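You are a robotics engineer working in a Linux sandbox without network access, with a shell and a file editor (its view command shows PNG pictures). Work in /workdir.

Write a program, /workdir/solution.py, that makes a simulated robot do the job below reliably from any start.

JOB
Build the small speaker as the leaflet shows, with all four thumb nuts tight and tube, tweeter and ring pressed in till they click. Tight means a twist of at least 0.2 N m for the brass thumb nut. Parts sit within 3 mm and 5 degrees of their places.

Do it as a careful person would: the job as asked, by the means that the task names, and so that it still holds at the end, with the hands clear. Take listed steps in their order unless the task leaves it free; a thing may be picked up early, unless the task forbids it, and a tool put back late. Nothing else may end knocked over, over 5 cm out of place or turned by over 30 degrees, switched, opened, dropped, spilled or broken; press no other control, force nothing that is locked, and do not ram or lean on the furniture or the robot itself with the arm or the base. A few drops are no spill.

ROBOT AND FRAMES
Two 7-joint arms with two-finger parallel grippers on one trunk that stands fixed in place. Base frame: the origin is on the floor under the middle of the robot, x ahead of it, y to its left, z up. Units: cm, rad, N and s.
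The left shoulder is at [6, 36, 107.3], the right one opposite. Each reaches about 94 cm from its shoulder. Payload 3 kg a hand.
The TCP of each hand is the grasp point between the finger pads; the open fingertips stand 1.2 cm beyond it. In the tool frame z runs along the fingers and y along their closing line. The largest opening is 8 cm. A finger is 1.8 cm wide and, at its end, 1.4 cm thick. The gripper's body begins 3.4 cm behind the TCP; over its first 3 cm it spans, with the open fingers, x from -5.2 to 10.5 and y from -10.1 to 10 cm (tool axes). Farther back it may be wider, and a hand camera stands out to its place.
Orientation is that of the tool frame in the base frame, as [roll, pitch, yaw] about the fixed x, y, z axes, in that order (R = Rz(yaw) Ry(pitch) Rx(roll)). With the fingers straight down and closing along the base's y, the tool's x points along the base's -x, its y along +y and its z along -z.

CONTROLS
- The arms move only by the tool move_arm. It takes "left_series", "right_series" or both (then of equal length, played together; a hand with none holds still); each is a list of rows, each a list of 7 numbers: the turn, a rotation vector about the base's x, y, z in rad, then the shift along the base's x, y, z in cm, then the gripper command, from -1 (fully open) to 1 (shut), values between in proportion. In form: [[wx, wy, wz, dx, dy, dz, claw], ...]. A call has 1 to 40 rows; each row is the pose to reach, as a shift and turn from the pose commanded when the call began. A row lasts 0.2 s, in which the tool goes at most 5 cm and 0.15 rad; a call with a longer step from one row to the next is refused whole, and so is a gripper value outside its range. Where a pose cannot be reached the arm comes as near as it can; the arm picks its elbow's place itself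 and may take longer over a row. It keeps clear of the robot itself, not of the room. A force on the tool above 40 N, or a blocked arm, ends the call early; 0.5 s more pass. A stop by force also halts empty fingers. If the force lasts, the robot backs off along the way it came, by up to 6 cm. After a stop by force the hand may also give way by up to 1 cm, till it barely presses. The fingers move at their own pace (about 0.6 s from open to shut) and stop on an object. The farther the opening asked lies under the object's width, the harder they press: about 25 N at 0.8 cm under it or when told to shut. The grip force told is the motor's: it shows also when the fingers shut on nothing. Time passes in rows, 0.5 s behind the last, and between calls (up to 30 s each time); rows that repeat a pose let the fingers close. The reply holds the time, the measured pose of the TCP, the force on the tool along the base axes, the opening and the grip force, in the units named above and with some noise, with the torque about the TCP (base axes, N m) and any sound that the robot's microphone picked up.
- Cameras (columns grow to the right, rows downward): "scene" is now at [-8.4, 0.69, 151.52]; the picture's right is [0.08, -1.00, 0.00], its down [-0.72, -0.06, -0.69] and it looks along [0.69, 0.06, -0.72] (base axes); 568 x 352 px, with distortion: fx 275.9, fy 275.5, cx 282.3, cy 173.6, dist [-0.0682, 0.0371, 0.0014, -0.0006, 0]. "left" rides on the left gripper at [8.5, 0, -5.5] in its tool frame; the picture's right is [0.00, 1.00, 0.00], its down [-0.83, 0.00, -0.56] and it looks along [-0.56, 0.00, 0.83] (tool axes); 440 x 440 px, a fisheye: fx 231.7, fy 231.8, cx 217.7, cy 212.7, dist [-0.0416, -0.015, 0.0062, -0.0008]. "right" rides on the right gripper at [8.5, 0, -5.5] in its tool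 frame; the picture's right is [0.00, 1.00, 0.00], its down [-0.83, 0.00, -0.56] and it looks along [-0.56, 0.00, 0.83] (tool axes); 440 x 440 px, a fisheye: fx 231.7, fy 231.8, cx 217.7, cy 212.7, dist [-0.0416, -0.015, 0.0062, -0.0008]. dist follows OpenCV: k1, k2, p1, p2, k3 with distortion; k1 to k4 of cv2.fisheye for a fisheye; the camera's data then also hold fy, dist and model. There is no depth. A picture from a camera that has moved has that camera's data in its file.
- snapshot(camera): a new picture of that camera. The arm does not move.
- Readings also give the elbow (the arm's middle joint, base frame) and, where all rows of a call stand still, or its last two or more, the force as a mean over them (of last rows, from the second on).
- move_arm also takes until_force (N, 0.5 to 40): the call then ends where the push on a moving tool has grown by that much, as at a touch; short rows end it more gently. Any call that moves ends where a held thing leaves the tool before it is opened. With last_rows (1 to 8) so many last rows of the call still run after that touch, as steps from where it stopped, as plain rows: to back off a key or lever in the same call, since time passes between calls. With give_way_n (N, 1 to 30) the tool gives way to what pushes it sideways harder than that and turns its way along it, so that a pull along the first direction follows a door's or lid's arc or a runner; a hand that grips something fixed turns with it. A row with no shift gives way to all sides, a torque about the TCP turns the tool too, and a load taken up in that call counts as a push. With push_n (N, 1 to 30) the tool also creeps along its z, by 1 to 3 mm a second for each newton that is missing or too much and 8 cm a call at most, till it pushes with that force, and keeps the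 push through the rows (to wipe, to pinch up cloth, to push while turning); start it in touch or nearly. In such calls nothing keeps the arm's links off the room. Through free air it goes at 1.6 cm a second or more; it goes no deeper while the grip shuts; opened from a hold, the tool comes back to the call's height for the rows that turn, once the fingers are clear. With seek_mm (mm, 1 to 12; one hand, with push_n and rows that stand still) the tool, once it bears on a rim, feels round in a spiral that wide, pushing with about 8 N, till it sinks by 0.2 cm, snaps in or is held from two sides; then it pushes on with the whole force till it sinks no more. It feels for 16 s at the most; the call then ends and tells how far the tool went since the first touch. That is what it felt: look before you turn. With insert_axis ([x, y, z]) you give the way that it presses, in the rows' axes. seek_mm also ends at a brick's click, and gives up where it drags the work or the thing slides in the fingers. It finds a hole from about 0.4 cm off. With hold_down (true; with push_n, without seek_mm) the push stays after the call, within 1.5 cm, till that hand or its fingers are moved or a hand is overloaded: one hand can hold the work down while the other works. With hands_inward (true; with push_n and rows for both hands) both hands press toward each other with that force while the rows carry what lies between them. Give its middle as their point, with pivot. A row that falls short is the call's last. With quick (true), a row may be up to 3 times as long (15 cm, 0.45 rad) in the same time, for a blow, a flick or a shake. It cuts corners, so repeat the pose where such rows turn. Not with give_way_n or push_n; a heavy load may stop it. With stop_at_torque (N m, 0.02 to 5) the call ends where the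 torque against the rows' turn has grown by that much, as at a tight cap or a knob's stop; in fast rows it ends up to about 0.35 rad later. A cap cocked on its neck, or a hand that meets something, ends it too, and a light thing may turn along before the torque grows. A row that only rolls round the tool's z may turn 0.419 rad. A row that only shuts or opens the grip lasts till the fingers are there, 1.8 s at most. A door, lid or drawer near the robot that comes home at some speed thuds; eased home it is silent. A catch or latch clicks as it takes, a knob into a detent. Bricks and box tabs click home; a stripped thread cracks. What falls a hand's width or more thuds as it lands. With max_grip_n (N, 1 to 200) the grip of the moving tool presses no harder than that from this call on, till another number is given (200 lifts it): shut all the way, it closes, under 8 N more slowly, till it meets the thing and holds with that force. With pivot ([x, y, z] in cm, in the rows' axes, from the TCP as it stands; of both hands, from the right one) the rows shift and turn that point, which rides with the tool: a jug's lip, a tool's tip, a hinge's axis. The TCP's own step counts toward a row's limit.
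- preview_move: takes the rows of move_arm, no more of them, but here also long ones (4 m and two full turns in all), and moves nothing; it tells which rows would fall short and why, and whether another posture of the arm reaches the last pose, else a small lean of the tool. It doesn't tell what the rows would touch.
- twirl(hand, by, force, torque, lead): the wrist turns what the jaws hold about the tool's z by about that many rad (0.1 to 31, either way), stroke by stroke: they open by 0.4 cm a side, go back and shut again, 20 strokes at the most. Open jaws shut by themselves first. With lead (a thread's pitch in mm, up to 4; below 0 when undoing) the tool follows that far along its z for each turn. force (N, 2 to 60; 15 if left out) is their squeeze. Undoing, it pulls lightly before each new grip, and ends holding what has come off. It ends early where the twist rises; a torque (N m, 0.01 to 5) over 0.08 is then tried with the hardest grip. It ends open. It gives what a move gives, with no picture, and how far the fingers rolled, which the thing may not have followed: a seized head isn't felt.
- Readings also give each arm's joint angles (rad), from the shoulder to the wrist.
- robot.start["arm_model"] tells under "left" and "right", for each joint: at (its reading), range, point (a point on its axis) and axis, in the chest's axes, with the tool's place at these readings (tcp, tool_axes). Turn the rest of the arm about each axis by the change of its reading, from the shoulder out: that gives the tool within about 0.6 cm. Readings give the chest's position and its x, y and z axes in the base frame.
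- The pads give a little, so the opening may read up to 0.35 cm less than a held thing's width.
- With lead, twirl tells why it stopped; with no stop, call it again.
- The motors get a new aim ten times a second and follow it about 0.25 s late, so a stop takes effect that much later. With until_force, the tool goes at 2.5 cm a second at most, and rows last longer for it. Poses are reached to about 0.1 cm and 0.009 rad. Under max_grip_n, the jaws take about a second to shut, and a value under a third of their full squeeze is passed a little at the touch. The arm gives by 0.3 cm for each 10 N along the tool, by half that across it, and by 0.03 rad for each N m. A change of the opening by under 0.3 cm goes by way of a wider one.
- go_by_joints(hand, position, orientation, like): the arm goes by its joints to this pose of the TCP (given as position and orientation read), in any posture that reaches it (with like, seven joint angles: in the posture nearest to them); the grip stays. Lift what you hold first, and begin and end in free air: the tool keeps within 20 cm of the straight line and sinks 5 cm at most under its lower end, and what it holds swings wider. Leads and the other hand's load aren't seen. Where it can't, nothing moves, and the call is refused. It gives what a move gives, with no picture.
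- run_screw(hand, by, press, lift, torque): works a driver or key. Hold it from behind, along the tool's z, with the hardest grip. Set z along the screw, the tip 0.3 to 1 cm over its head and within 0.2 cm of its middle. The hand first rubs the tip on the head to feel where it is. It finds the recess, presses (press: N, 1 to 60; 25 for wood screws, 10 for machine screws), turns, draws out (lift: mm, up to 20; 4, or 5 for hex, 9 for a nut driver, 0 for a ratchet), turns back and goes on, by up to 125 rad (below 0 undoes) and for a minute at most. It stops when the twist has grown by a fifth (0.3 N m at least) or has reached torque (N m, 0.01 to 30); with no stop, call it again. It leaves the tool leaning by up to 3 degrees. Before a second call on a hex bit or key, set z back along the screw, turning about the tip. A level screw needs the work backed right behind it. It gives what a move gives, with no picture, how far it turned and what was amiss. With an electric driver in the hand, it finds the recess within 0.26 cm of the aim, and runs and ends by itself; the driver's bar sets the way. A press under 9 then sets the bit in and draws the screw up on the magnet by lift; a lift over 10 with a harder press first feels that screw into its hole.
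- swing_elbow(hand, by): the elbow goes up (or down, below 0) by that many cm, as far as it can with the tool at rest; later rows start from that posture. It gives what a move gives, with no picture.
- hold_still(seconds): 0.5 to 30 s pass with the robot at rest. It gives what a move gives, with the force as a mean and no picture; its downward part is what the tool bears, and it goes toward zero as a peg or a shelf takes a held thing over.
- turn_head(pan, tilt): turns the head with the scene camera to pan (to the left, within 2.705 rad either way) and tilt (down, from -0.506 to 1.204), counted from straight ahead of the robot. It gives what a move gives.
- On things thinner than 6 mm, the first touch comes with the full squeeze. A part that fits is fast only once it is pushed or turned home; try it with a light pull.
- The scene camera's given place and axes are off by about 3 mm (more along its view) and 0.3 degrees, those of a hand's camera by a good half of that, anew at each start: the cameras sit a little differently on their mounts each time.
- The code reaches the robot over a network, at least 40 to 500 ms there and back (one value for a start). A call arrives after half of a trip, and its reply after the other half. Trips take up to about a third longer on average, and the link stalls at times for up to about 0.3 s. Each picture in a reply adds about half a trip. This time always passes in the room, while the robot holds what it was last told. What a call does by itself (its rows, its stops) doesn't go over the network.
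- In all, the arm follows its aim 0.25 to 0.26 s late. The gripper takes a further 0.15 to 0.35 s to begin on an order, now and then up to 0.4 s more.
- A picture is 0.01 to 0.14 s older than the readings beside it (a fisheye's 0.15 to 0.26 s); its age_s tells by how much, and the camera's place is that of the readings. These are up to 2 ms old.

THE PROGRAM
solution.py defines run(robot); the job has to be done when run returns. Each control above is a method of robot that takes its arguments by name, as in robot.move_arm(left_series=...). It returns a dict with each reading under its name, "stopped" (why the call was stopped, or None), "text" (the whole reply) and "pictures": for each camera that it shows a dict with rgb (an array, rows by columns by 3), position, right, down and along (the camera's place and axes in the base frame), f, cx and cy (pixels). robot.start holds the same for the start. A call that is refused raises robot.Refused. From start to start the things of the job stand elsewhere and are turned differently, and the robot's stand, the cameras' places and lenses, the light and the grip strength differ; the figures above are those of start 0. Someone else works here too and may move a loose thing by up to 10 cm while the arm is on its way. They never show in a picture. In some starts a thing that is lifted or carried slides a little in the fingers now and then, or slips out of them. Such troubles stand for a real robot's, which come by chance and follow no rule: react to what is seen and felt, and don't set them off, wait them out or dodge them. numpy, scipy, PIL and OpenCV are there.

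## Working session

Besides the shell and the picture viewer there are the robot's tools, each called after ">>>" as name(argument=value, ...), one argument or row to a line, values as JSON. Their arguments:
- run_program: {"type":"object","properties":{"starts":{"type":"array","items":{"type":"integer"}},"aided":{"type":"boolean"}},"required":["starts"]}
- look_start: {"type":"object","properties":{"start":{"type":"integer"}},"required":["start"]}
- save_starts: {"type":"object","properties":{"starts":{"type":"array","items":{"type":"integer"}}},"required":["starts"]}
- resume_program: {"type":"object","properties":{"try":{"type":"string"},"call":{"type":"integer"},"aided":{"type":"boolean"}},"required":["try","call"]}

Start 0 reads:
t: 0.0
left_position: [49.2, 35.1, 103.52]
left_orientation: [3.142, 0.0, 3.14]
left_force: [0.4, -0.2, 0.1]
left_ft_torque: [0.01, 0.0, 0.0]
left_finger_gap: 8.02
left_gripper_force: 0.0
left_joint angles: [0.023, -0.305, -0.002, 2.499, 0.0, 0.948, 0.021]
left_elbow: [4.28, 35.89, 140.06]
right_position: [40.66, -5.78, 108.61]
right_orientation: [3.141, 0.0, -3.141]
right_force: [0.5, -0.1, 0.1]
right_ft_torque: [0.02, 0.0, -0.02]
right_finger_gap: 7.99
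right_gripper_force: 0.1
right_joint angles: [0.557, -0.278, 0.152, 2.33, 0.047, 1.086, 0.681]
right_elbow: [4.75, -35.44, 139.85]
chest position: [0.02, 0.01, 107.3]
chest axes: [[1.0, -0.0004, 0.0], [0.0004, 1.0, 0.0], [0.0, 0.0, 1.0]]
head pan, tilt: [0.086, 0.808]
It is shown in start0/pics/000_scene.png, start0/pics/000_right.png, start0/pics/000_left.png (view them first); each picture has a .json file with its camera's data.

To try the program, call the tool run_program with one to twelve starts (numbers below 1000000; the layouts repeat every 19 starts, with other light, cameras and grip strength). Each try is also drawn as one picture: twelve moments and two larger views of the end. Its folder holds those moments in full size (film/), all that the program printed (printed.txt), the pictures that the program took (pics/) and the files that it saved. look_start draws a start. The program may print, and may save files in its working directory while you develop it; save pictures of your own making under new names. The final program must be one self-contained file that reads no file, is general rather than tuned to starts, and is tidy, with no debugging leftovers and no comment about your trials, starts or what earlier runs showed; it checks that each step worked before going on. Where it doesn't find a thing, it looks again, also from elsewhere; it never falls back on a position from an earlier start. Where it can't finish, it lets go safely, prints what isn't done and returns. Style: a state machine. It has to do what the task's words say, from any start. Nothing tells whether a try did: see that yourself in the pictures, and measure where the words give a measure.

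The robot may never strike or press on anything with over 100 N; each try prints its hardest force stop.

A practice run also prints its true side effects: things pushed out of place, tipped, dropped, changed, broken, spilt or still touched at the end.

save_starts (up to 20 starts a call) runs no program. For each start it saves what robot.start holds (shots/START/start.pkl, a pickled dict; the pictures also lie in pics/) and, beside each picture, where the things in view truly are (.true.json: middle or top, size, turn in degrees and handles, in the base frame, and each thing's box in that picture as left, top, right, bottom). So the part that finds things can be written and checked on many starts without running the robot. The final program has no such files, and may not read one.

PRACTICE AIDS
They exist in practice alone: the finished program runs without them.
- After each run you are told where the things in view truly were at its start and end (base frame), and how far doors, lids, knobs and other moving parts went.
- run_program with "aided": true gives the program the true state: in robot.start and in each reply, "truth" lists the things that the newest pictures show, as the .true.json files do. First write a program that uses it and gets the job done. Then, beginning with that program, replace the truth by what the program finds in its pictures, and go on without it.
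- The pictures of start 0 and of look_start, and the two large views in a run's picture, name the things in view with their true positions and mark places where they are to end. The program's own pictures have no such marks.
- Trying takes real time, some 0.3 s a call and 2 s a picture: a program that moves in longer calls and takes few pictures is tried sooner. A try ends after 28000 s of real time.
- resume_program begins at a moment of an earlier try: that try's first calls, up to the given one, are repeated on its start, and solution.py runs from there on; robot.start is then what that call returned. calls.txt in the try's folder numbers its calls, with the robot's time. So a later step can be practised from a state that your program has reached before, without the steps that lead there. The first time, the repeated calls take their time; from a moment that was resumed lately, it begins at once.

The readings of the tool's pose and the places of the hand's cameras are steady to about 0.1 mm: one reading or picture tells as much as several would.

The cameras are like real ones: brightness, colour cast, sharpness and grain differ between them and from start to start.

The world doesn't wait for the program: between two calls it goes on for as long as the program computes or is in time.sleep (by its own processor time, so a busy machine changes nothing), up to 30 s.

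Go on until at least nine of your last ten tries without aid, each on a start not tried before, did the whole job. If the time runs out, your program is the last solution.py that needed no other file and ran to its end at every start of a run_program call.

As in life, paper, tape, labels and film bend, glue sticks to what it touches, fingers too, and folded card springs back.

```bash
cd /workdir; ls -laR . | head -50; cat start0/pics/*.json; nproc; free -g; python -c "import cv2, scipy, numpy; print(cv2.__version__, scipy.__version__, numpy.__version__)"; pip list 2>/dev/null
```

```text
.:
total 16
drwxr-xr-x  4 agent agent 4096 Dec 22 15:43 .
drwxr-xr-x 22 root  root  4096 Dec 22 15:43 ..
drwxr-xr-x  2 agent agent 4096 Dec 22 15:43 pics
drwxr-xr-x  3 agent agent 4096 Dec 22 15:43 start0

./pics:
total 8
drwxr-xr-x 2 agent agent 4096 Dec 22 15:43 .
drwxr-xr-x 4 agent agent 4096 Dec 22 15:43 ..

./start0:
total 12
drwxr-xr-x 3 agent agent 4096 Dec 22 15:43 .
drwxr-xr-x 4 agent agent 4096 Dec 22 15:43 ..
drwxr-xr-x 2 agent agent 4096 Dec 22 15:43 pics

./start0/pics:
total 788
drwxr-xr-x 2 agent agent   4096 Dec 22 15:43 .
drwxr-xr-x 3 agent agent   4096 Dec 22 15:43 ..
-rw-r--r-- 1 agent agent    272 Jan  1  1970 000_left.json
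-rw-r--r-- 1 agent agent 250277 Jan  1  1970 000_left.png
-rw-r--r-- 1 agent agent    270 Jan  1  1970 000_right.json
-rw-r--r-- 1 agent agent 267089 Jan  1  1970 000_right.png
-rw-r--r-- 1 agent agent    273 Jan  1  1970 000_scene.json
-rw-r--r-- 1 agent agent 260313 Jan  1  1970 000_scene.png
{"position": [40.66, 35.08, 108.99], "right": [0.0007, 1.0, -0.0011], "down": [0.8266, -0.0001, 0.5629], "along": [0.5629, -0.0013, -0.8266], "f": 231.7, "cx": 217.7, "cy": 212.7, "fy": 231.8, "dist": [-0.0416, -0.015, 0.0062, -0.0008], "model": "fisheye", "age_s": 0.222}{"position": [32.11, -5.79, 114.09], "right": [0.0005, 1.0, -0.001], "down": [0.8267, 0.0002, 0.5627], "along": [0.5627, -0.0011, -0.8267], "f": 231.7, "cx": 217.7, "cy": 212.7, "fy": 231.8, "dist": [-0.0416, -0.015, 0.0062, -0.0008], "model": "fisheye", "age_s": 0.161}{"position": [-8.4, 0.69, 151.52], "right": [0.0849, -0.9964, 0.0], "down": [-0.7201, -0.0614, -0.6911], "along": [0.6886, 0.0587, -0.7227], "f": 275.9, "cx": 282.3, "cy": 173.6, "fy": 275.5, "dist": [-0.0682, 0.0371, 0.0014, -0.0006, 0], "model": "radial", "age_s": 0.047}2
               total        used        free      shared  buff/cache   available
Mem:               3           0           3           0           0           3
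Swap:              0           0           0
4.12.0 1.16.1 2.3.5
```

View /workdir/start0/pics/000_scene.png

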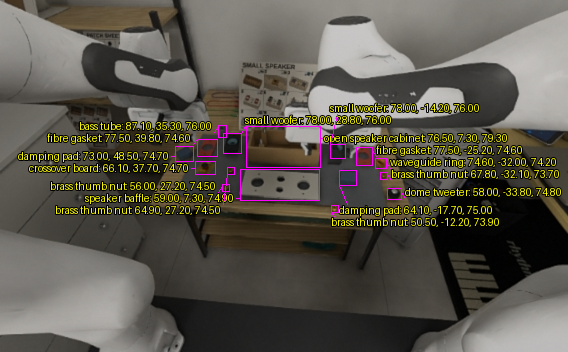

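View /workdir/start0/pics/000_right.png

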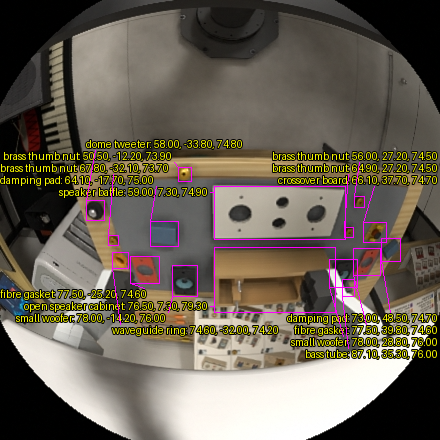

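View /workdir/start0/pics/000_left.png

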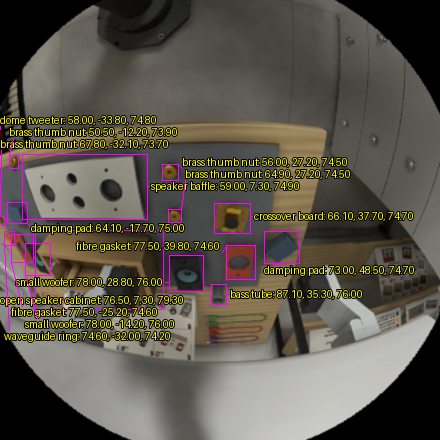

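>>> save_starts(
  starts=[0,1,2,3,4,5,6,7,8],
)

```text
shots/0: start.pkl, pics/000_scene.true.json, pics/000_right.true.json, pics/000_left.true.json
shots/1: start.pkl, pics/000_scene.true.json, pics/000_right.true.json, pics/000_left.true.json
shots/2: start.pkl, pics/000_scene.true.json, pics/000_right.true.json, pics/000_left.true.json
shots/3: start.pkl, pics/000_scene.true.json, pics/000_right.true.json, pics/000_left.true.json
shots/4: start.pkl, pics/000_scene.true.json, pics/000_right.true.json, pics/000_left.true.json
shots/5: start.pkl, pics/000_scene.true.json, pics/000_right.true.json, pics/000_left.true.json
shots/6: start.pkl, pics/000_scene.true.json, pics/000_right.true.json, pics/000_left.true.json
shots/7: start.pkl, pics/000_scene.true.json, pics/000_right.true.json, pics/000_left.true.json
shots/8: start.pkl, pics/000_scene.true.json, pics/000_right.true.json, pics/000_left.true.json
```

>>> look_start(
  start=0,
)

```text
t: 0.0
left_position: [49.2, 35.1, 103.52]
left_orientation: [3.142, 0.0, 3.14]
left_force: [0.4, -0.2, 0.1]
left_ft_torque: [0.01, 0.0, 0.0]
left_finger_gap: 8.02
left_gripper_force: 0.0
left_joint angles: [0.023, -0.305, -0.002, 2.499, 0.0, 0.948, 0.021]
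left_elbow: [4.28, 35.89, 140.06]
right_position: [40.66, -5.78, 108.61]
right_orientation: [3.141, 0.0, -3.141]
right_force: [0.5, -0.1, 0.1]
right_ft_torque: [0.02, 0.0, -0.02]
right_finger_gap: 7.99
right_gripper_force: 0.1
right_joint angles: [0.557, -0.278, 0.152, 2.33, 0.047, 1.086, 0.681]
right_elbow: [4.75, -35.44, 139.85]
chest position: [0.02, 0.01, 107.3]
chest axes: [[1.0, -0.0004, 0.0], [0.0004, 1.0, 0.0], [0.0, 0.0, 1.0]]
head pan, tilt: [0.086, 0.808]
pictures: runs/002_start0/pics/000_scene.png, runs/002_start0/pics/000_right.png, runs/002_start0/pics/000_left.png
```

```bash
cd /workdir; cat shots/0/pics/000_scene.true.json; echo; python -c "
import pickle
d=pickle.load(open('shots/0/start.pkl','rb'))
for k,v in d.items():
    if k=='pictures':
        for c,p in v.items(): print(c,{a:(b if a!='rgb' else b.shape) for a,b in p.items()})
    elif k!='text': print(k,v)
"
```

```text
{"time_s": 0.0, "things": [{"name": "open speaker cabinet", "centre": [76.5, 7.3, 79.3], "size": [28.0, 12.5, 11.0], "yaw": -90.0, "tilt": 0, "foot_top_z": [73.8, 84.8], "box": [246, 126, 320, 167]}, {"name": "crossover board", "centre": [66.1, 37.7, 74.7], "size": [6.0, 5.8, 1.8], "yaw": 79.0, "tilt": 0, "foot_top_z": [73.8, 75.6], "box": [195, 161, 215, 174]}, {"name": "speaker baffle", "centre": [59.0, 7.3, 74.9], "size": [28.0, 12.5, 0.9], "yaw": -90.0, "tilt": 0, "foot_top_z": [74.5, 75.4], "box": [240, 169, 319, 200]}, {"name": "damping pad", "centre": [73.0, 48.5, 74.7], "size": [4.8, 5.8, 2.5], "yaw": -139.0, "tilt": 7, "foot_top_z": [73.0, 76.4], "box": [175, 146, 193, 161]}, {"name": "fibre gasket", "centre": [77.5, 39.8, 74.6], "size": [5.8, 10.4, 0.3], "yaw": -90.0, "tilt": 0, "foot_top_z": [74.5, 74.8], "box": [197, 139, 217, 156]}, {"name": "small woofer", "centre":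 [78.0, 28.8, 76.0], "size": [5.8, 10.4, 4.5], "yaw": -87.0, "tilt": 0, "foot_top_z": [73.8, 78.3], "box": [223, 133, 241, 153]}, {"name": "damping pad", "centre": [64.1, -17.7, 75.0], "size": [4.8, 5.8, 2.5], "yaw": -7.0, "tilt": 0, "foot_top_z": [73.8, 76.3], "box": [339, 170, 356, 185]}, {"name": "fibre gasket", "centre": [77.5, -25.2, 74.6], "size": [5.8, 10.4, 0.3], "yaw": -90.0, "tilt": 0, "foot_top_z": [74.5, 74.8], "box": [356, 147, 372, 165]}, {"name": "small woofer", "centre": [78.0, -14.2, 76.0], "size": [5.8, 10.4, 4.5], "yaw": -93.0, "tilt": 0, "foot_top_z": [73.8, 78.3], "box": [330, 144, 345, 158]}, {"name": "brass thumb nut", "centre": [64.9, 27.2, 74.5], "size": [2.5, 2.5, 1.4], "yaw": -178.0, "tilt": 0, "foot_top_z": [73.8, 75.2], "box": [227, 167, 234, 174]}, {"name": "brass thumb nut", "centre": [56.0, 27.2, 74.5], "size": [2.5, 2.5, 1.4], "yaw": 44.0, "tilt": 0, "foot_top_z": [73.8, 75.2], "box": [222, 184, 229, 191]}, {"name": "brass thumb nut", "centre": [67.8, -32.1, 73.7], "size": [2.5, 2.5, 1.4], "yaw": 35.0, "tilt": 0, "foot_top_z": [73.0, 74.4], "box": [380, 172, 387, 179]}, {"name": "brass thumb nut", "centre": [50.5, -12.2, 73.9], "size": [2.5, 2.5, 1.4], "yaw": 152.0, "tilt": 18, "foot_top_z": [72.7, 75.1], "box": [331, 205, 338, 212]}, {"name": "dome tweeter", "centre": [58.0, -33.8, 74.8], "size": [4.6, 4.6, 3.7], "yaw": -24.0, "tilt": 0, "foot_top_z": [73.0, 76.7], "box": [387, 188, 401, 199]}, {"name": "waveguide ring", "centre": [74.6, -32.0, 74.2], "size": [4.5, 4.5, 1.3], "yaw": 2.0, "tilt": 14, "foot_top_z": [73.0, 75.3], "box": [375, 158, 386, 168]}, {"name": "bass tube", "centre": [87.1, 35.3, 76.0], "size": [3.6, 3.6, 4.5], "yaw": -168.0, "tilt": 0, "foot_top_z": [73.8, 78.3], "box": [218, 125, 226, 137]}]}
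stopped None
t 0.0
left_position [49.2, 35.1, 103.52]
left_orientation [3.142, 0.0, 3.14]
left_force [0.4, -0.2, 0.1]
left_ft_torque [0.01, 0.0, 0.0]
left_finger_gap 8.02
left_gripper_force 0.0
left_joint angles [0.023, -0.305, -0.002, 2.499, 0.0, 0.948, 0.021]
left_elbow [4.28, 35.89, 140.06]
right_position [40.66, -5.78, 108.61]
right_orientation [3.141, 0.0, -3.141]
right_force [0.5, -0.1, 0.1]
right_ft_torque [0.02, 0.0, -0.02]
right_finger_gap 7.99
right_gripper_force 0.1
right_joint angles [0.557, -0.278, 0.152, 2.33, 0.047, 1.086, 0.681]
right_elbow [4.75, -35.44, 139.85]
chest position [0.02, 0.01, 107.3]
chest axes [[1.0, -0.0004, 0.0], [0.0004, 1.0, 0.0], [0.0, 0.0, 1.0]]
head pan, tilt [0.086, 0.808]
scene {'position': array([ -8.4 ,   0.69, 151.52]), 'right': array([ 0.0849, -0.9964,  0.    ]), 'down': array([-0.7201, -0.0614, -0.6911]), 'along': array([ 0.6886,  0.0587, -0.7227]), 'f': 275.9, 'cx': 282.3, 'cy': 173.6, 'fy': 275.5, 'dist': array([-0.0682,  0.0371,  0.0014, -0.0006,  0.    ]), 'model': 'radial', 'age_s': 0.047, 'rgb': (352, 568, 3)}
right {'position': array([ 32.11,  -5.79, 114.09]), 'right': array([ 5.e-04,  1.e+00, -1.e-03]), 'down': array([8.267e-01, 2.000e-04, 5.627e-01]), 'along': array([ 0.5627, -0.0011, -0.8267]), 'f': 231.7, 'cx': 217.7, 'cy': 212.7, 'fy': 231.8, 'dist': array([-0.0416, -0.015 ,  0.0062, -0.0008]), 'model': 'fisheye', 'age_s': 0.161, 'rgb': (440, 440, 3)}
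left {'position': array([ 40.66,  35.08, 108.99]), 'right': array([ 7.0e-04,  1.0e+00, -1.1e-03]), 'down': array([ 8.266e-01, -1.000e-04,  5.629e-01]), 'along': array([ 0.5629, -0.0013, -0.8266]), 'f': 231.7, 'cx': 217.7, 'cy': 212.7, 'fy': 231.8, 'dist': array([-0.0416, -0.015 ,  0.0062, -0.0008]), 'model': 'fisheye', 'age_s': 0.222, 'rgb': (440, 440, 3)}
arm_model {'left': {'at': [0.02251, -0.30473, -0.00227, 2.49844, -0.00087, 0.94789, 0.02042], 'range': [[-2.86234, 2.86234], [-1.72788, 1.72788], [-2.86234, 2.86234], [0.10472, 3.03687], [-2.86234, 2.86234], [-0.57596, 3.12414], [-3.64774, 2.07694]], 'point': [[6.0, 36.0, 0.0], [6.0, 36.0, 0.0], [-3.48, 36.21, 30.14], [4.39, 36.05, 32.62], [40.38, 35.31, 16.92], [40.38, 35.31, 16.92], [49.18, 35.12, 6.22]], 'axis': [[0.0, 0.0, -1.0], [0.0225, 0.9997, 0.0], [0.3, -0.0068, -0.9539], [0.0204, 0.9998, -0.0007], [-0.812, 0.017, 0.5834], [0.0209, 0.9998, 0.0], [0.0001, 0.0, 1.0]], 'slides': [False, False, False, False, False, False, False], 'tcp': [49.18, 35.12, -3.78], 'tool_axes': [[-1.0, 0.0005, 0.0001], [0.0005, 1.0, 0.0], [-0.0001, 0.0, -1.0]]}, 'right': {'at': [0.55606, -0.27716, 0.15167, 2.33071, 0.04695, 1.08559, 0.68068], 'range': [[-2.86234, 2.86234], [-1.72788, 1.72788], [-2.86234, 2.86234], [0.10472, 3.03687], [-2.86234, 2.86234], [-0.57596, 3.12414], [-3.64774, 2.07694]], 'point': [[6.0, -36.0, 0.0], [6.0, -36.0, 0.0], [-1.34, -40.56, 30.39], [4.66, -35.36, 32.63], [33.81, -11.28, 22.0], [33.81, -11.28, 22.0], [40.65, -5.75, 11.3]], 'axis': [[0.0, 0.0, 1.0], [-0.5279, 0.8493, 0.0], [-0.2323, -0.1444, 0.9619], [-0.6452, 0.7629, -0.0413], [0.6876, 0.5563, -0.4666], [-0.6289, 0.7775, 0.0002], [-0.0003, 0.0, -1.0]], 'slides': [False, False, False, False, False, False, False], 'tcp': [40.65, -5.75, 1.3], 'tool_axes':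 [[-1.0, 0.0004, 0.0003], [0.0004, 1.0, 0.0], [-0.0003, 0.0, -1.0]]}}
```

```bash
cd /workdir; mkdir -p dev; cat > dev/mont.py <<'E'
import sys, cv2, numpy as np
def mont(files,out,cols=2,scale=1.0,crop=None,rot=False,label=True):
    ims=[]
    for f in files:
        im=cv2.imread(f) if isinstance(f,str) else f
        if crop: im=im[crop[1]:crop[3],crop[0]:crop[2]]
        if rot: im=im[::-1,::-1]
        im=cv2.resize(im,None,fx=scale,fy=scale,interpolation=cv2.INTER_CUBIC if scale>=1 else cv2.INTER_AREA)
        if label and isinstance(f,str): cv2.putText(im,'/'.join(f.split('/')[-3:]).replace('/pics',''),(3,12),0,0.4,(0,255,255),1)
        ims.append(im)
    h=max(i.shape[0] for i in ims); w=max(i.shape[1] for i in ims)
    rows=(len(ims)+cols-1)//cols
    M=np.zeros((rows*h,cols*w,3),np.uint8)
    for k,i in enumerate(ims): M[k//cols*h:k//cols*h+i.shape[0],k%cols*w:k%cols*w+i.shape[1]]=i
    cv2.imwrite(out,M)
if __name__=='__main__':
    import argparse
    a=argparse.ArgumentParser(); a.add_argument('files',nargs='+'); a.add_argument('-o',default='/tmp/m.png'); a.add_argument('-c',type=int,default=2); a.add_argument('-s',type=float,default=1); a.add_argument('-k',default=None); a.add_argument('-r',action='store_true')
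    g=a.parse_args(); mont(g.files,g.o,min(g.c,len(g.files)),g.s,[int(x) for x in g.k.split(',')] if g.k else None,g.r)
E
python dev/mont.py shots/{0,1,2,3,4,5}/pics/000_scene.png -k 130,40,440,240 -s 2.2
```

```text
(no output)
```

View /tmp/m.png

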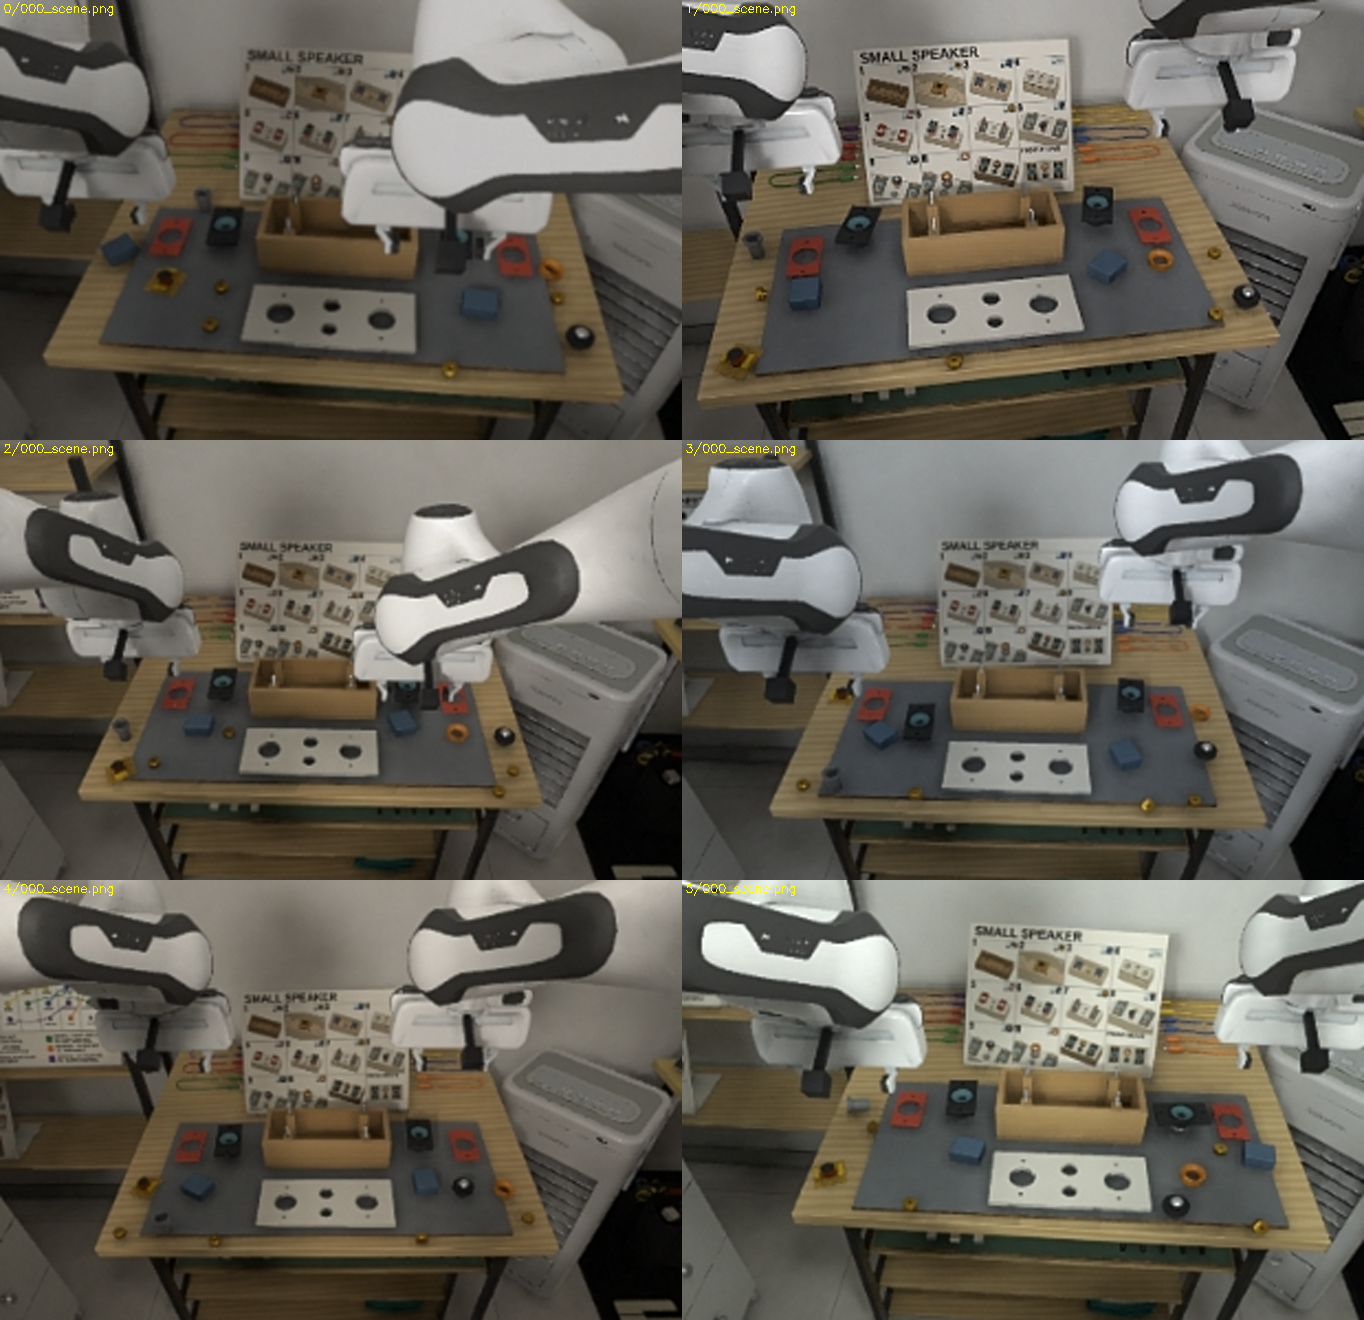

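>>> save_starts(
  starts=[9,10,11,12,13,14,15,16,17,18,19,38],
)

```text
shots/9: start.pkl, pics/000_scene.true.json, pics/000_right.true.json, pics/000_left.true.json
shots/10: start.pkl, pics/000_scene.true.json, pics/000_right.true.json, pics/000_left.true.json
shots/11: start.pkl, pics/000_scene.true.json, pics/000_right.true.json, pics/000_left.true.json
shots/12: start.pkl, pics/000_scene.true.json, pics/000_right.true.json, pics/000_left.true.json
shots/13: start.pkl, pics/000_scene.true.json, pics/000_right.true.json, pics/000_left.true.json
shots/14: start.pkl, pics/000_scene.true.json, pics/000_right.true.json, pics/000_left.true.json
shots/15: start.pkl, pics/000_scene.true.json, pics/000_right.true.json, pics/000_left.true.json
shots/16: start.pkl, pics/000_scene.true.json, pics/000_right.true.json, pics/000_left.true.json
shots/17: start.pkl, pics/000_scene.true.json, pics/000_right.true.json, pics/000_left.true.json
shots/18: start.pkl, pics/000_scene.true.json, pics/000_right.true.json, pics/000_left.true.json
shots/19: start.pkl, pics/000_scene.true.json, pics/000_right.true.json, pics/000_left.true.json
shots/38: start.pkl, pics/000_scene.true.json, pics/000_right.true.json, pics/000_left.true.json
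```

```bash
cd /workdir; cat > dev/tab.py <<'E'
import json,pickle
ab={'open speaker cabinet':'CAB','crossover board':'xo','speaker baffle':'BAF','damping pad':'pad','fibre gasket':'gas','small woofer':'woo','brass thumb nut':'nut','dome tweeter':'twe','waveguide ring':'ring','bass tube':'tube'}
for s in list(range(20))+[38]:
    T={}
    for c in ('scene','left','right'):
        for t in json.load(open(f'shots/{s}/pics/000_{c}.true.json'))['things']:
            T[(t['name'],tuple(t['centre']))]=t
    o=[]
    for k in ab:
        o.append(ab[k])
        for (n,c),t in T.items():
            if n==k: o.append(f"{c[0]:.0f},{c[1]:.0f}"+(f",z{t['foot_top_z'][0]}" if ab[k] in('CAB',) else '')+(f"@{t['yaw']:.0f}" if ab[k] in('CAB','BAF','gas','woo','xo') else '')+(f"T{t['tilt']}" if t['tilt']>1 else ''))
    print(s,len(T),' '.join(o))
E
python dev/tab.py
```

```text
0 16 CAB 76,7,z73.8@-90 xo 66,38@79 BAF 59,7@-90 pad 73,48T7 64,-18 gas 78,40@-90 78,-25@-90 woo 78,29@-87 78,-14@-93 nut 65,27 56,27 68,-32 50,-12T18 twe 58,-34 ring 75,-32T14 tube 87,35
1 16 CAB 82,-8,z73.8@-90 xo 60,33@-29T7 BAF 64,-8@-90 pad 72,24 72,-29 gas 82,25@-90 82,-40@-90 woo 86,15@-106 86,-30@75 nut 55,-1 74,32T90 74,-50 58,-44 twe 61,-51 ring 73,-39 tube 86,34
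2 16 CAB 82,7,z73.8@-90 xo 59,47@121T9 BAF 64,7@-90 pad 71,32 73,-12 gas 82,40@-90 82,-25@-90 woo 83,29@-87 83,-14@-93 nut 60,40 70,25 55,-31 61,-35 twe 70,-35 ring 71,-25 tube 69,49
3 16 CAB 82,2,z73.8@-90 xo 87,44@-6 BAF 64,2@-90 pad 72,31 68,-19 gas 82,35@-90 82,-30@-90 woo 74,23@93 84,-22@82 nut 57,21 59,44 56,-22T42 57,-31 twe 69,-36 ring 83,-38 tube 58,37
4 16 CAB 76,2,z73.8@-90 xo 65,43@159T7 BAF 59,2@-90 pad 64,30 65,-19 gas 78,35@-90 78,-30@-90 woo 76,25@95 78,-19@-93 nut 50,24 52,44 50,-17T90 56,-40 twe 63,-27 ring 63,-36T17 tube 52,35
5 16 CAB 81,-4,z73.8@-89 xo 64,40@-160 BAF 63,-5@-89 pad 69,14 72,-40 gas 81,28@-89 82,-37@-89 woo 82,17@-86 80,-26@-175 nut 76,34T36 56,23 55,-37T49 74,-34 twe 58,-23 ring 66,-27 tube 82,39T82
6 16 CAB 82,-3,z73.8@-90 xo 61,31@-74 BAF 64,-3@-90 pad 66,18 60,-36 gas 82,30@-90 82,-35@-90 woo 83,19@-87 83,-24@-93 nut 56,22T46 60,41 73,-23 60,-44 twe 87,-44 ring 69,-38 tube 82,39
7 16 CAB 72,-3,z73.8@-90 xo 61,39@-130T6 BAF 54,-3@-90 pad 50,17 51,-24 gas 72,30@-90 72,-35@-90 woo 71,21@108 69,-24@-56 nut 54,28 68,38 45,-29 56,-38 twe 72,-44 ring 52,-45 tube 74,39
8 16 CAB 78,-2,z73.8@-90 xo 66,36@-93T12 BAF 60,-2@-90 pad 74,39T7 56,-22 gas 78,30@-90 79,-35@-90 woo 79,19@-87 66,-25@96 nut 65,22 54,27 49,-46 83,-44 twe 68,-44 ring 65,-33 tube 54,34
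9 16 CAB 72,-8,z73.8@-90 xo 58,23@95 BAF 54,-8@-90 pad 48,12 62,-28 gas 72,25@-90 72,-40@-90 woo 82,23@179 77,-31@-109 nut 64,35 53,35 59,-39 48,-31 twe 63,-50 ring 48,-42 tube 61,13
10 16 CAB 76,-3,z73.8@-90 xo 66,30@-4 BAF 59,-3@-90 pad 69,38T7 64,-29 gas 78,30@-90 78,-35@-90 woo 78,19@-87 78,-24@-93 nut 56,40 56,26 51,-33T37 66,-46 twe 66,-40 ring 56,-45 tube 67,22
11 16 CAB 72,-8,z73.8@-90 xo 56,30@145T11 BAF 54,-8@-90 pad 59,17 60,-29 gas 72,25@-90 72,-40@-90 woo 75,16@-118 70,-30@-5 nut 66,35 52,21 45,-25T16 49,-37 twe 46,-49 ring 58,-44 tube 47,28
12 16 CAB 82,2,z73.8@-90 xo 69,38@-70 BAF 64,2@-90 pad 69,23 76,-16 gas 82,35@-90 82,-30@-90 woo 83,24@-87 86,-21@-2 nut 60,36 57,44 62,-22 56,-26T39 twe 63,-39 ring 70,-41 tube 78,45
13 16 CAB 76,2,z73.8@-90 xo 60,32@-75 BAF 59,2@-90 pad 63,23 54,-39T7 gas 78,35@-90 78,-30@-90 woo 81,24@99 78,-19@-93 nut 72,28 62,41T36 84,-39 89,-27T90 twe 66,-38T61 ring 66,-24 tube 54,44
14 16 CAB 72,2,z73.8@-90 xo 72,45@-55 BAF 54,2@-90 pad 62,26 58,-41 gas 72,35@-90 72,-30@-90 woo 73,24@-87 75,-19@-65 nut 46,26T40 61,40 57,-16 52,-38 twe 74,-38 ring 63,-29 tube 54,45T82
15 16 CAB 82,7,z73.8@-90 xo 60,46@15T11 BAF 64,7@-90 pad 73,49 70,-14 gas 82,40@-90 82,-25@-90 woo 83,29@-87 83,-14@-93 nut 73,39 66,31 56,-18T38 67,-21 twe 66,-36 ring 70,-27 tube 71,30
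16 16 CAB 76,6,z73.8@-91 xo 66,42@156 BAF 59,6@-91 pad 65,27 64,-16 gas 78,38@-91 77,-27@-91 woo 78,27@-88 78,-16@-94 nut 87,24 55,34 59,-30 54,-26 twe 65,-25 ring 52,-33T16 tube 59,42
17 16 CAB 76,-13,z73.8@-90 xo 82,29@144T6 BAF 59,-13@-90 pad 62,30 67,-38 gas 78,20@-90 78,-45@-90 woo 78,9@-87 81,-38@92 nut 57,18 53,10 61,-55 71,-54 twe 55,-32 ring 58,-44 tube 74,30
18 16 CAB 76,-3,z73.8@-90 xo 67,28@-141 BAF 59,-3@-90 pad 63,18 64,-43T8 gas 78,30@-90 78,-35@-90 woo 76,18@97 83,-26@-113 nut 53,19 56,23 53,-24 53,-45 twe 60,-31 ring 60,-23 tube 55,34
19 16 CAB 76,7,z73.8@-90 xo 66,38@79 BAF 59,7@-90 pad 73,48T7 64,-18 gas 78,40@-90 78,-25@-90 woo 78,29@-87 78,-14@-93 nut 65,27 56,27 68,-32 50,-12T18 twe 58,-34 ring 75,-32T14 tube 87,35
38 16 CAB 76,7,z73.8@-90 xo 66,38@79 BAF 59,7@-90 pad 73,48T7 64,-18 gas 78,40@-90 78,-25@-90 woo 78,29@-87 78,-14@-93 nut 65,27 56,27 68,-32 50,-12T18 twe 58,-34 ring 75,-32T14 tube 87,35
```

```bash
cd /workdir; cat > dev/x_base.py <<'E'
import numpy as np, cv2, time, pickle, os, sys
from scipy.spatial.transform import Rotation as Ro
R0=np.diag([-1.,1,-1])
def rz(a): return Ro.from_rotvec([0,0,a]).as_matrix()
def ry(a): return Ro.from_rotvec([0,a,0]).as_matrix()
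def rx(a): return Ro.from_rotvec([a,0,0]).as_matrix()
CAM=np.array([8.5,0,-5.5])
class X:
    def __init__(s,robot):
        s.r=robot; s.last=robot.start; s.claw={'left':-1,'right':-1}; s.n=0
    def pose(s,h): return np.array(s.last[h+'_position'],float),Ro.from_euler('xyz',s.last[h+'_orientation']).as_matrix()
    def go(s,h,p,R=None,claw=None,v=4.0,hold=0,say=False,**k):
        p0,Ra=s.pose(h)
        if R is None: R=Ra
        if claw is not None: s.claw[h]=claw
        w=Ro.from_matrix(R@Ra.T).as_rotvec(); d=np.array(p)-p0
        n=int(max(1,np.ceil(np.linalg.norm(d)/v),np.ceil(np.linalg.norm(w)/0.14)))
        rows=[[*map(float,w*i/n),*map(float,d*i/n),s.claw[h]] for i in list(range(1,n+1))+[n]*hold]
        s.last=s.r.move_arm(**{h+'_series':rows},**k)
        if say or s.last['stopped']: print(s.last['text'])
        return s.last
    def cam(s,h,c,R): 
        s.go(h,np.array(c)-R@CAM,R); return s.snap(h)
    def snap(s,c):
        r=s.r.snapshot(camera=c); s.n+=1
        return r
E
cat dev/x_base.py > solution.py; cat >> solution.py <<'E'
def run(robot):
    print(os.getcwd(), sys.version, [m for m in dir(robot) if m[0]!='_'])
    x=X(robot)
    r=x.go('right',[60,-12,108],R0,say=True); print(r.keys(), r['pictures'].keys())
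    r=x.snap('right'); print(r['text'], r.keys()); print(r.get('truth')[:1])
    x.cam('right',[70,-8,105],ry(-0.6))
    x.cam('right',[78,-8,100],ry(-0.7))
    x.snap('scene')
E
```

```text
(no output)
```

>>> run_program(
  starts=[1],
  aided=true,
)

```text
start 1: the program ran to its end; ended at 8 s after 7 calls; force stops 0; side effects: none; picture: runs/004_start1/film.png
truly, at the start (base frame, cm): open speaker cabinet middle [81.5, -7.7, 79.3], turned -90.0 degrees; crossover board middle [59.9, 33.4, 74.4], turned -29.0 degrees; speaker baffle middle [64.0, -7.7, 74.9], turned -90.0 degrees; damping pad middle [72.2, 23.6, 75.0], turned -90.0 degrees; fibre gasket middle [82.5, 24.8, 74.6], turned -90.0 degrees; small woofer middle [86.5, 14.7, 76.0], turned -106.0 degrees; damping pad middle [71.7, -29.1, 75.0], turned -139.0 degrees; fibre gasket middle [82.5, -40.2, 74.6], turned -90.0 degrees; small woofer middle [86.5, -30.5, 76.0], turned 75.0 degrees; brass thumb nut middle [54.9, -0.6, 73.7], turned -7.0 degrees; brass thumb nut middle [74.2, 31.7, 74.2], turned 6.0 degrees; brass thumb nut middle [73.9, -50.3, 73.7], turned 54.0 degrees; brass thumb nut middle [58.2, -44.5, 74.5], turned 67.0 degrees; dome tweeter middle [61.1, -51.0, 74.8], turned -14.0 degrees; waveguide ring middle [72.8, -39.3, 74.4], turned -91.0 degrees; bass tube middle [86.0, 34.1, 75.2], turned -87.0 degrees
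truly, at the end (base frame, cm): open speaker cabinet middle [81.5, -7.7, 79.3], turned -90.0 degrees; crossover board middle [59.9, 33.4, 74.4], turned -29.0 degrees; speaker baffle middle [64.0, -7.7, 74.9], turned -90.0 degrees; damping pad middle [72.2, 23.6, 75.0], turned -90.0 degrees; fibre gasket middle [82.5, 24.8, 74.6], turned -90.0 degrees; small woofer middle [86.5, 14.7, 76.0], turned -106.0 degrees; damping pad middle [71.7, -29.1, 75.0], turned -139.0 degrees; fibre gasket middle [82.5, -40.2, 74.6], turned -90.0 degrees; small woofer middle [86.5, -30.5, 76.0], turned 75.0 degrees; brass thumb nut middle [54.9, -0.6, 73.7], turned -7.0 degrees; brass thumb nut middle [74.2, 31.7, 74.2], turned 6.0 degrees; brass thumb nut middle [73.9, -50.3, 73.7], turned 54.0 degrees; brass thumb nut middle [58.2, -44.5, 74.5], turned 67.0 degrees; dome tweeter middle [61.1, -51.0, 74.8], turned -14.0 degrees; waveguide ring middle [72.8, -39.3, 74.4], turned -91.0 degrees; bass tube middle [86.0, 34.1, 75.2], turned -87.0 degrees
/workdir/runs/004_start1 3.13.15 (main, Aug  5 2026, 12:25:43) [GCC 15.3.0] ['Refused', 'start']
t: 1.9
left_position: [59.44, 20.19, 105.88]
left_orientation: [3.141, 0.0, 3.14]
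left_force: [1.6, -0.4, 0.2]
left_ft_torque: [0.03, -0.02, 0.02]
left_finger_gap: 8.0
left_gripper_force: 0.0
left_joint angles: [0.201, 0.042, 0.087, 2.051, -0.003, 1.049, 0.29]
left_elbow: [15.49, 33.38, 138.52]
right_position: [60.13, -11.82, 108.12]
right_orientation: [-3.138, 0.0, 3.14]
right_force: [-0.6, -0.3, 1.0]
right_ft_torque: [0.05, 0.0, 0.06]
right_finger_gap: 7.99
right_gripper_force: 0.2
right_joint angles: [0.243, 0.131, 0.187, 1.878, -0.03, 1.136, 0.443]
right_elbow: [17.49, -31.83, 137.58]
right joints allow a turn about the tool's z of: [1.571, -4.014]
chest position: [-0.01, -0.01, 107.3]
chest axes: [[1.0, 0.0, 0.0001], [0.0, 1.0, 0.0001], [-0.0001, -0.0001, 1.0]]
head pan, tilt: [-0.136, 0.785]
dict_keys(['stopped', 'text', 't', 'left_position', 'left_orientation', 'left_force', 'left_ft_torque', 'left_finger_gap', 'left_gripper_force', 'left_joint angles', 'left_elbow', 'right_position', 'right_orientation', 'right_force', 'right_ft_torque', 'right_finger_gap', 'right_gripper_force', 'right_joint angles', 'right_elbow', "right joints allow a turn about the tool's z of", 'chest position', 'chest axes', 'head pan, tilt', 'truth', 'pictures']) dict_keys([])
taken dict_keys(['stopped', 'text', 'taken', 'truth', 'pictures'])
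[{'name': 'open speaker cabinet', 'centre': [81.5, -7.7, 79.3], 'size': [28.0, 12.5, 11.0], 'yaw': -90.0, 'tilt': 0, 'foot_top_z': [73.8, 84.8]}]
```

```bash
cd /workdir; ls -R runs/004_start1; cat runs/004_start1/calls.txt | cut -c1-200; python dev/mont.py $(ls runs/004_start1/pics/*right.png | tail -2) -r -s 1.6
```

```text
runs/004_start1:
calls.txt
film
film.png
pics
printed.txt
solution.py

runs/004_start1/film:
00_0s.png
01_0s.png
02_5s.png
03_5s.png
04_5s.png
05_5s.png
06_8s.png
07_8s.png
08_8s.png
09_8s.png
10_8s.png
11_8s.png

runs/004_start1/pics:
000_left.json
000_left.png
000_right.json
000_right.png
000_scene.json
000_scene.png
002_right.json
002_right.png
005_right.json
005_right.png
007_right.json
007_right.png
008_scene.json
008_scene.png
1 1.9 s move_arm
2 2.3 s snapshot
3 5.2 s move_arm
4 5.6 s snapshot
5 7.2 s move_arm
6 7.5 s snapshot
7 8.1 s snapshot
```

View /tmp/m.png

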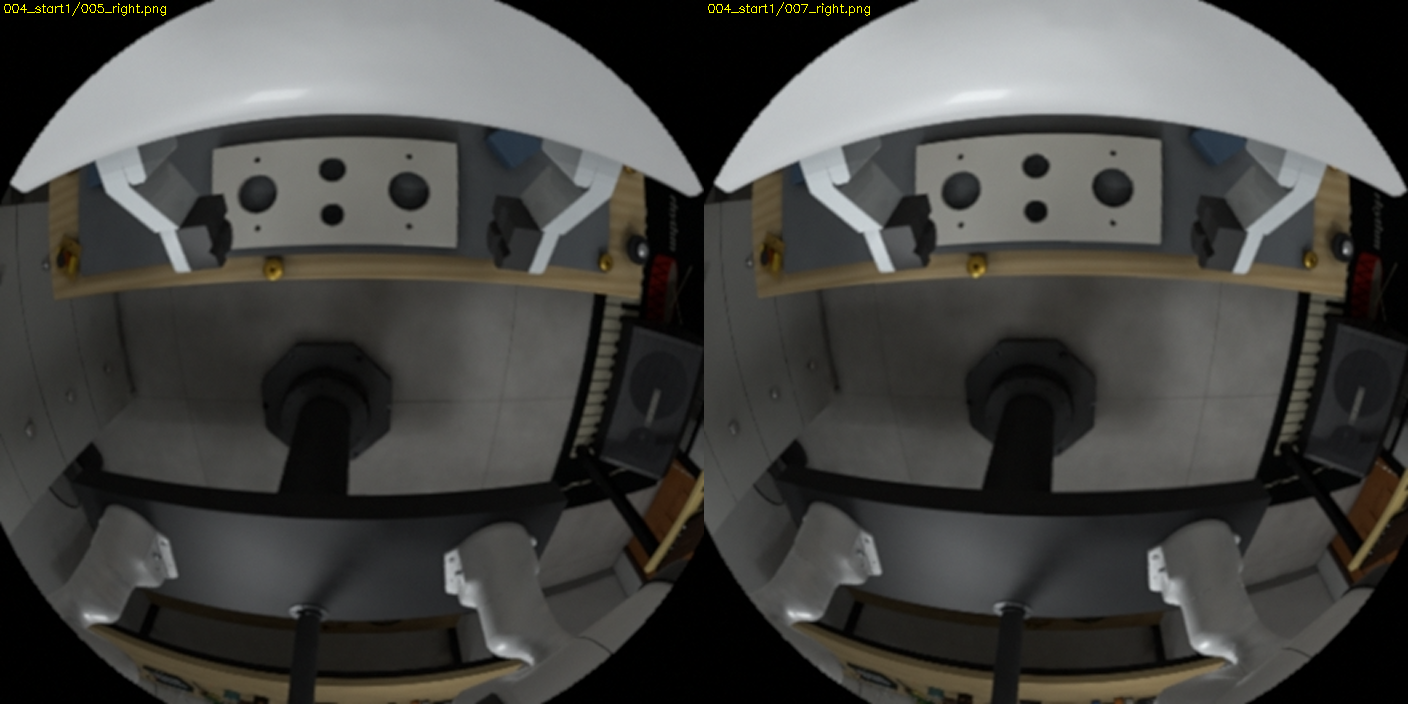

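```bash
cd /workdir; cat dev/x_base.py > solution.py; cat >> solution.py <<'E'
def run(robot):
    x=X(robot)
    r=x.go('right',[60,-12,108],R0)
    x.cam('right',[66,-8,105],ry(-0.7)@R0)
    x.cam('right',[72,-8,97],ry(-0.8)@R0)
    print(x.pose('right'))
    x.snap('scene')
E
```

```text
(no output)
```

>>> run_program(
  starts=[1],
)

```text
start 1: the program ran to its end; ended at 8 s after 6 calls; force stops 0; side effects: none; picture: runs/005_start1/film.png
truly, at the start (base frame, cm): open speaker cabinet middle [81.5, -7.7, 79.3], turned -90.0 degrees; crossover board middle [59.9, 33.4, 74.4], turned -29.0 degrees; speaker baffle middle [64.0, -7.7, 74.9], turned -90.0 degrees; damping pad middle [72.2, 23.6, 75.0], turned -90.0 degrees; fibre gasket middle [82.5, 24.8, 74.6], turned -90.0 degrees; small woofer middle [86.5, 14.7, 76.0], turned -106.0 degrees; damping pad middle [71.7, -29.1, 75.0], turned -139.0 degrees; fibre gasket middle [82.5, -40.2, 74.6], turned -90.0 degrees; small woofer middle [86.5, -30.5, 76.0], turned 75.0 degrees; brass thumb nut middle [54.9, -0.6, 73.7], turned -7.0 degrees; brass thumb nut middle [74.2, 31.7, 74.2], turned 6.0 degrees; brass thumb nut middle [73.9, -50.3, 73.7], turned 54.0 degrees; brass thumb nut middle [58.2, -44.5, 74.5], turned 67.0 degrees; dome tweeter middle [61.1, -51.0, 74.8], turned -14.0 degrees; waveguide ring middle [72.8, -39.3, 74.4], turned -91.0 degrees; bass tube middle [86.0, 34.1, 75.2], turned -87.0 degrees
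truly, at the end (base frame, cm): open speaker cabinet middle [81.5, -7.7, 79.3], turned -90.0 degrees; crossover board middle [59.9, 33.4, 74.4], turned -29.0 degrees; speaker baffle middle [64.0, -7.7, 74.9], turned -90.0 degrees; damping pad middle [72.2, 23.6, 75.0], turned -90.0 degrees; fibre gasket middle [82.5, 24.8, 74.6], turned -90.0 degrees; small woofer middle [86.5, 14.7, 76.0], turned -106.0 degrees; damping pad middle [71.7, -29.1, 75.0], turned -139.0 degrees; fibre gasket middle [82.5, -40.2, 74.6], turned -90.0 degrees; small woofer middle [86.5, -30.5, 76.0], turned 75.0 degrees; brass thumb nut middle [54.9, -0.6, 73.7], turned -7.0 degrees; brass thumb nut middle [74.2, 31.7, 74.2], turned 6.0 degrees; brass thumb nut middle [73.9, -50.3, 73.7], turned 54.0 degrees; brass thumb nut middle [58.2, -44.5, 74.5], turned 67.0 degrees; dome tweeter middle [61.1, -51.0, 74.8], turned -14.0 degrees; waveguide ring middle [72.8, -39.3, 74.4], turned -91.0 degrees; bass tube middle [86.0, 34.1, 75.2], turned -87.0 degrees
(array([81.75, -8.17, 99.15]), array([[-6.94547027e-01,  2.44682574e-03,  7.19443146e-01],
       [ 2.49527760e-03,  9.99996395e-01, -9.92057928e-04],
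       [-7.19442980e-01,  1.10617949e-03, -6.94550628e-01]]))
```

```bash
cd /workdir; D=$(ls -d runs/* | tail -1); python dev/mont.py $(ls $D/pics/*right.png | tail -2) -r -s 1.6
```

```text
(no output)
```

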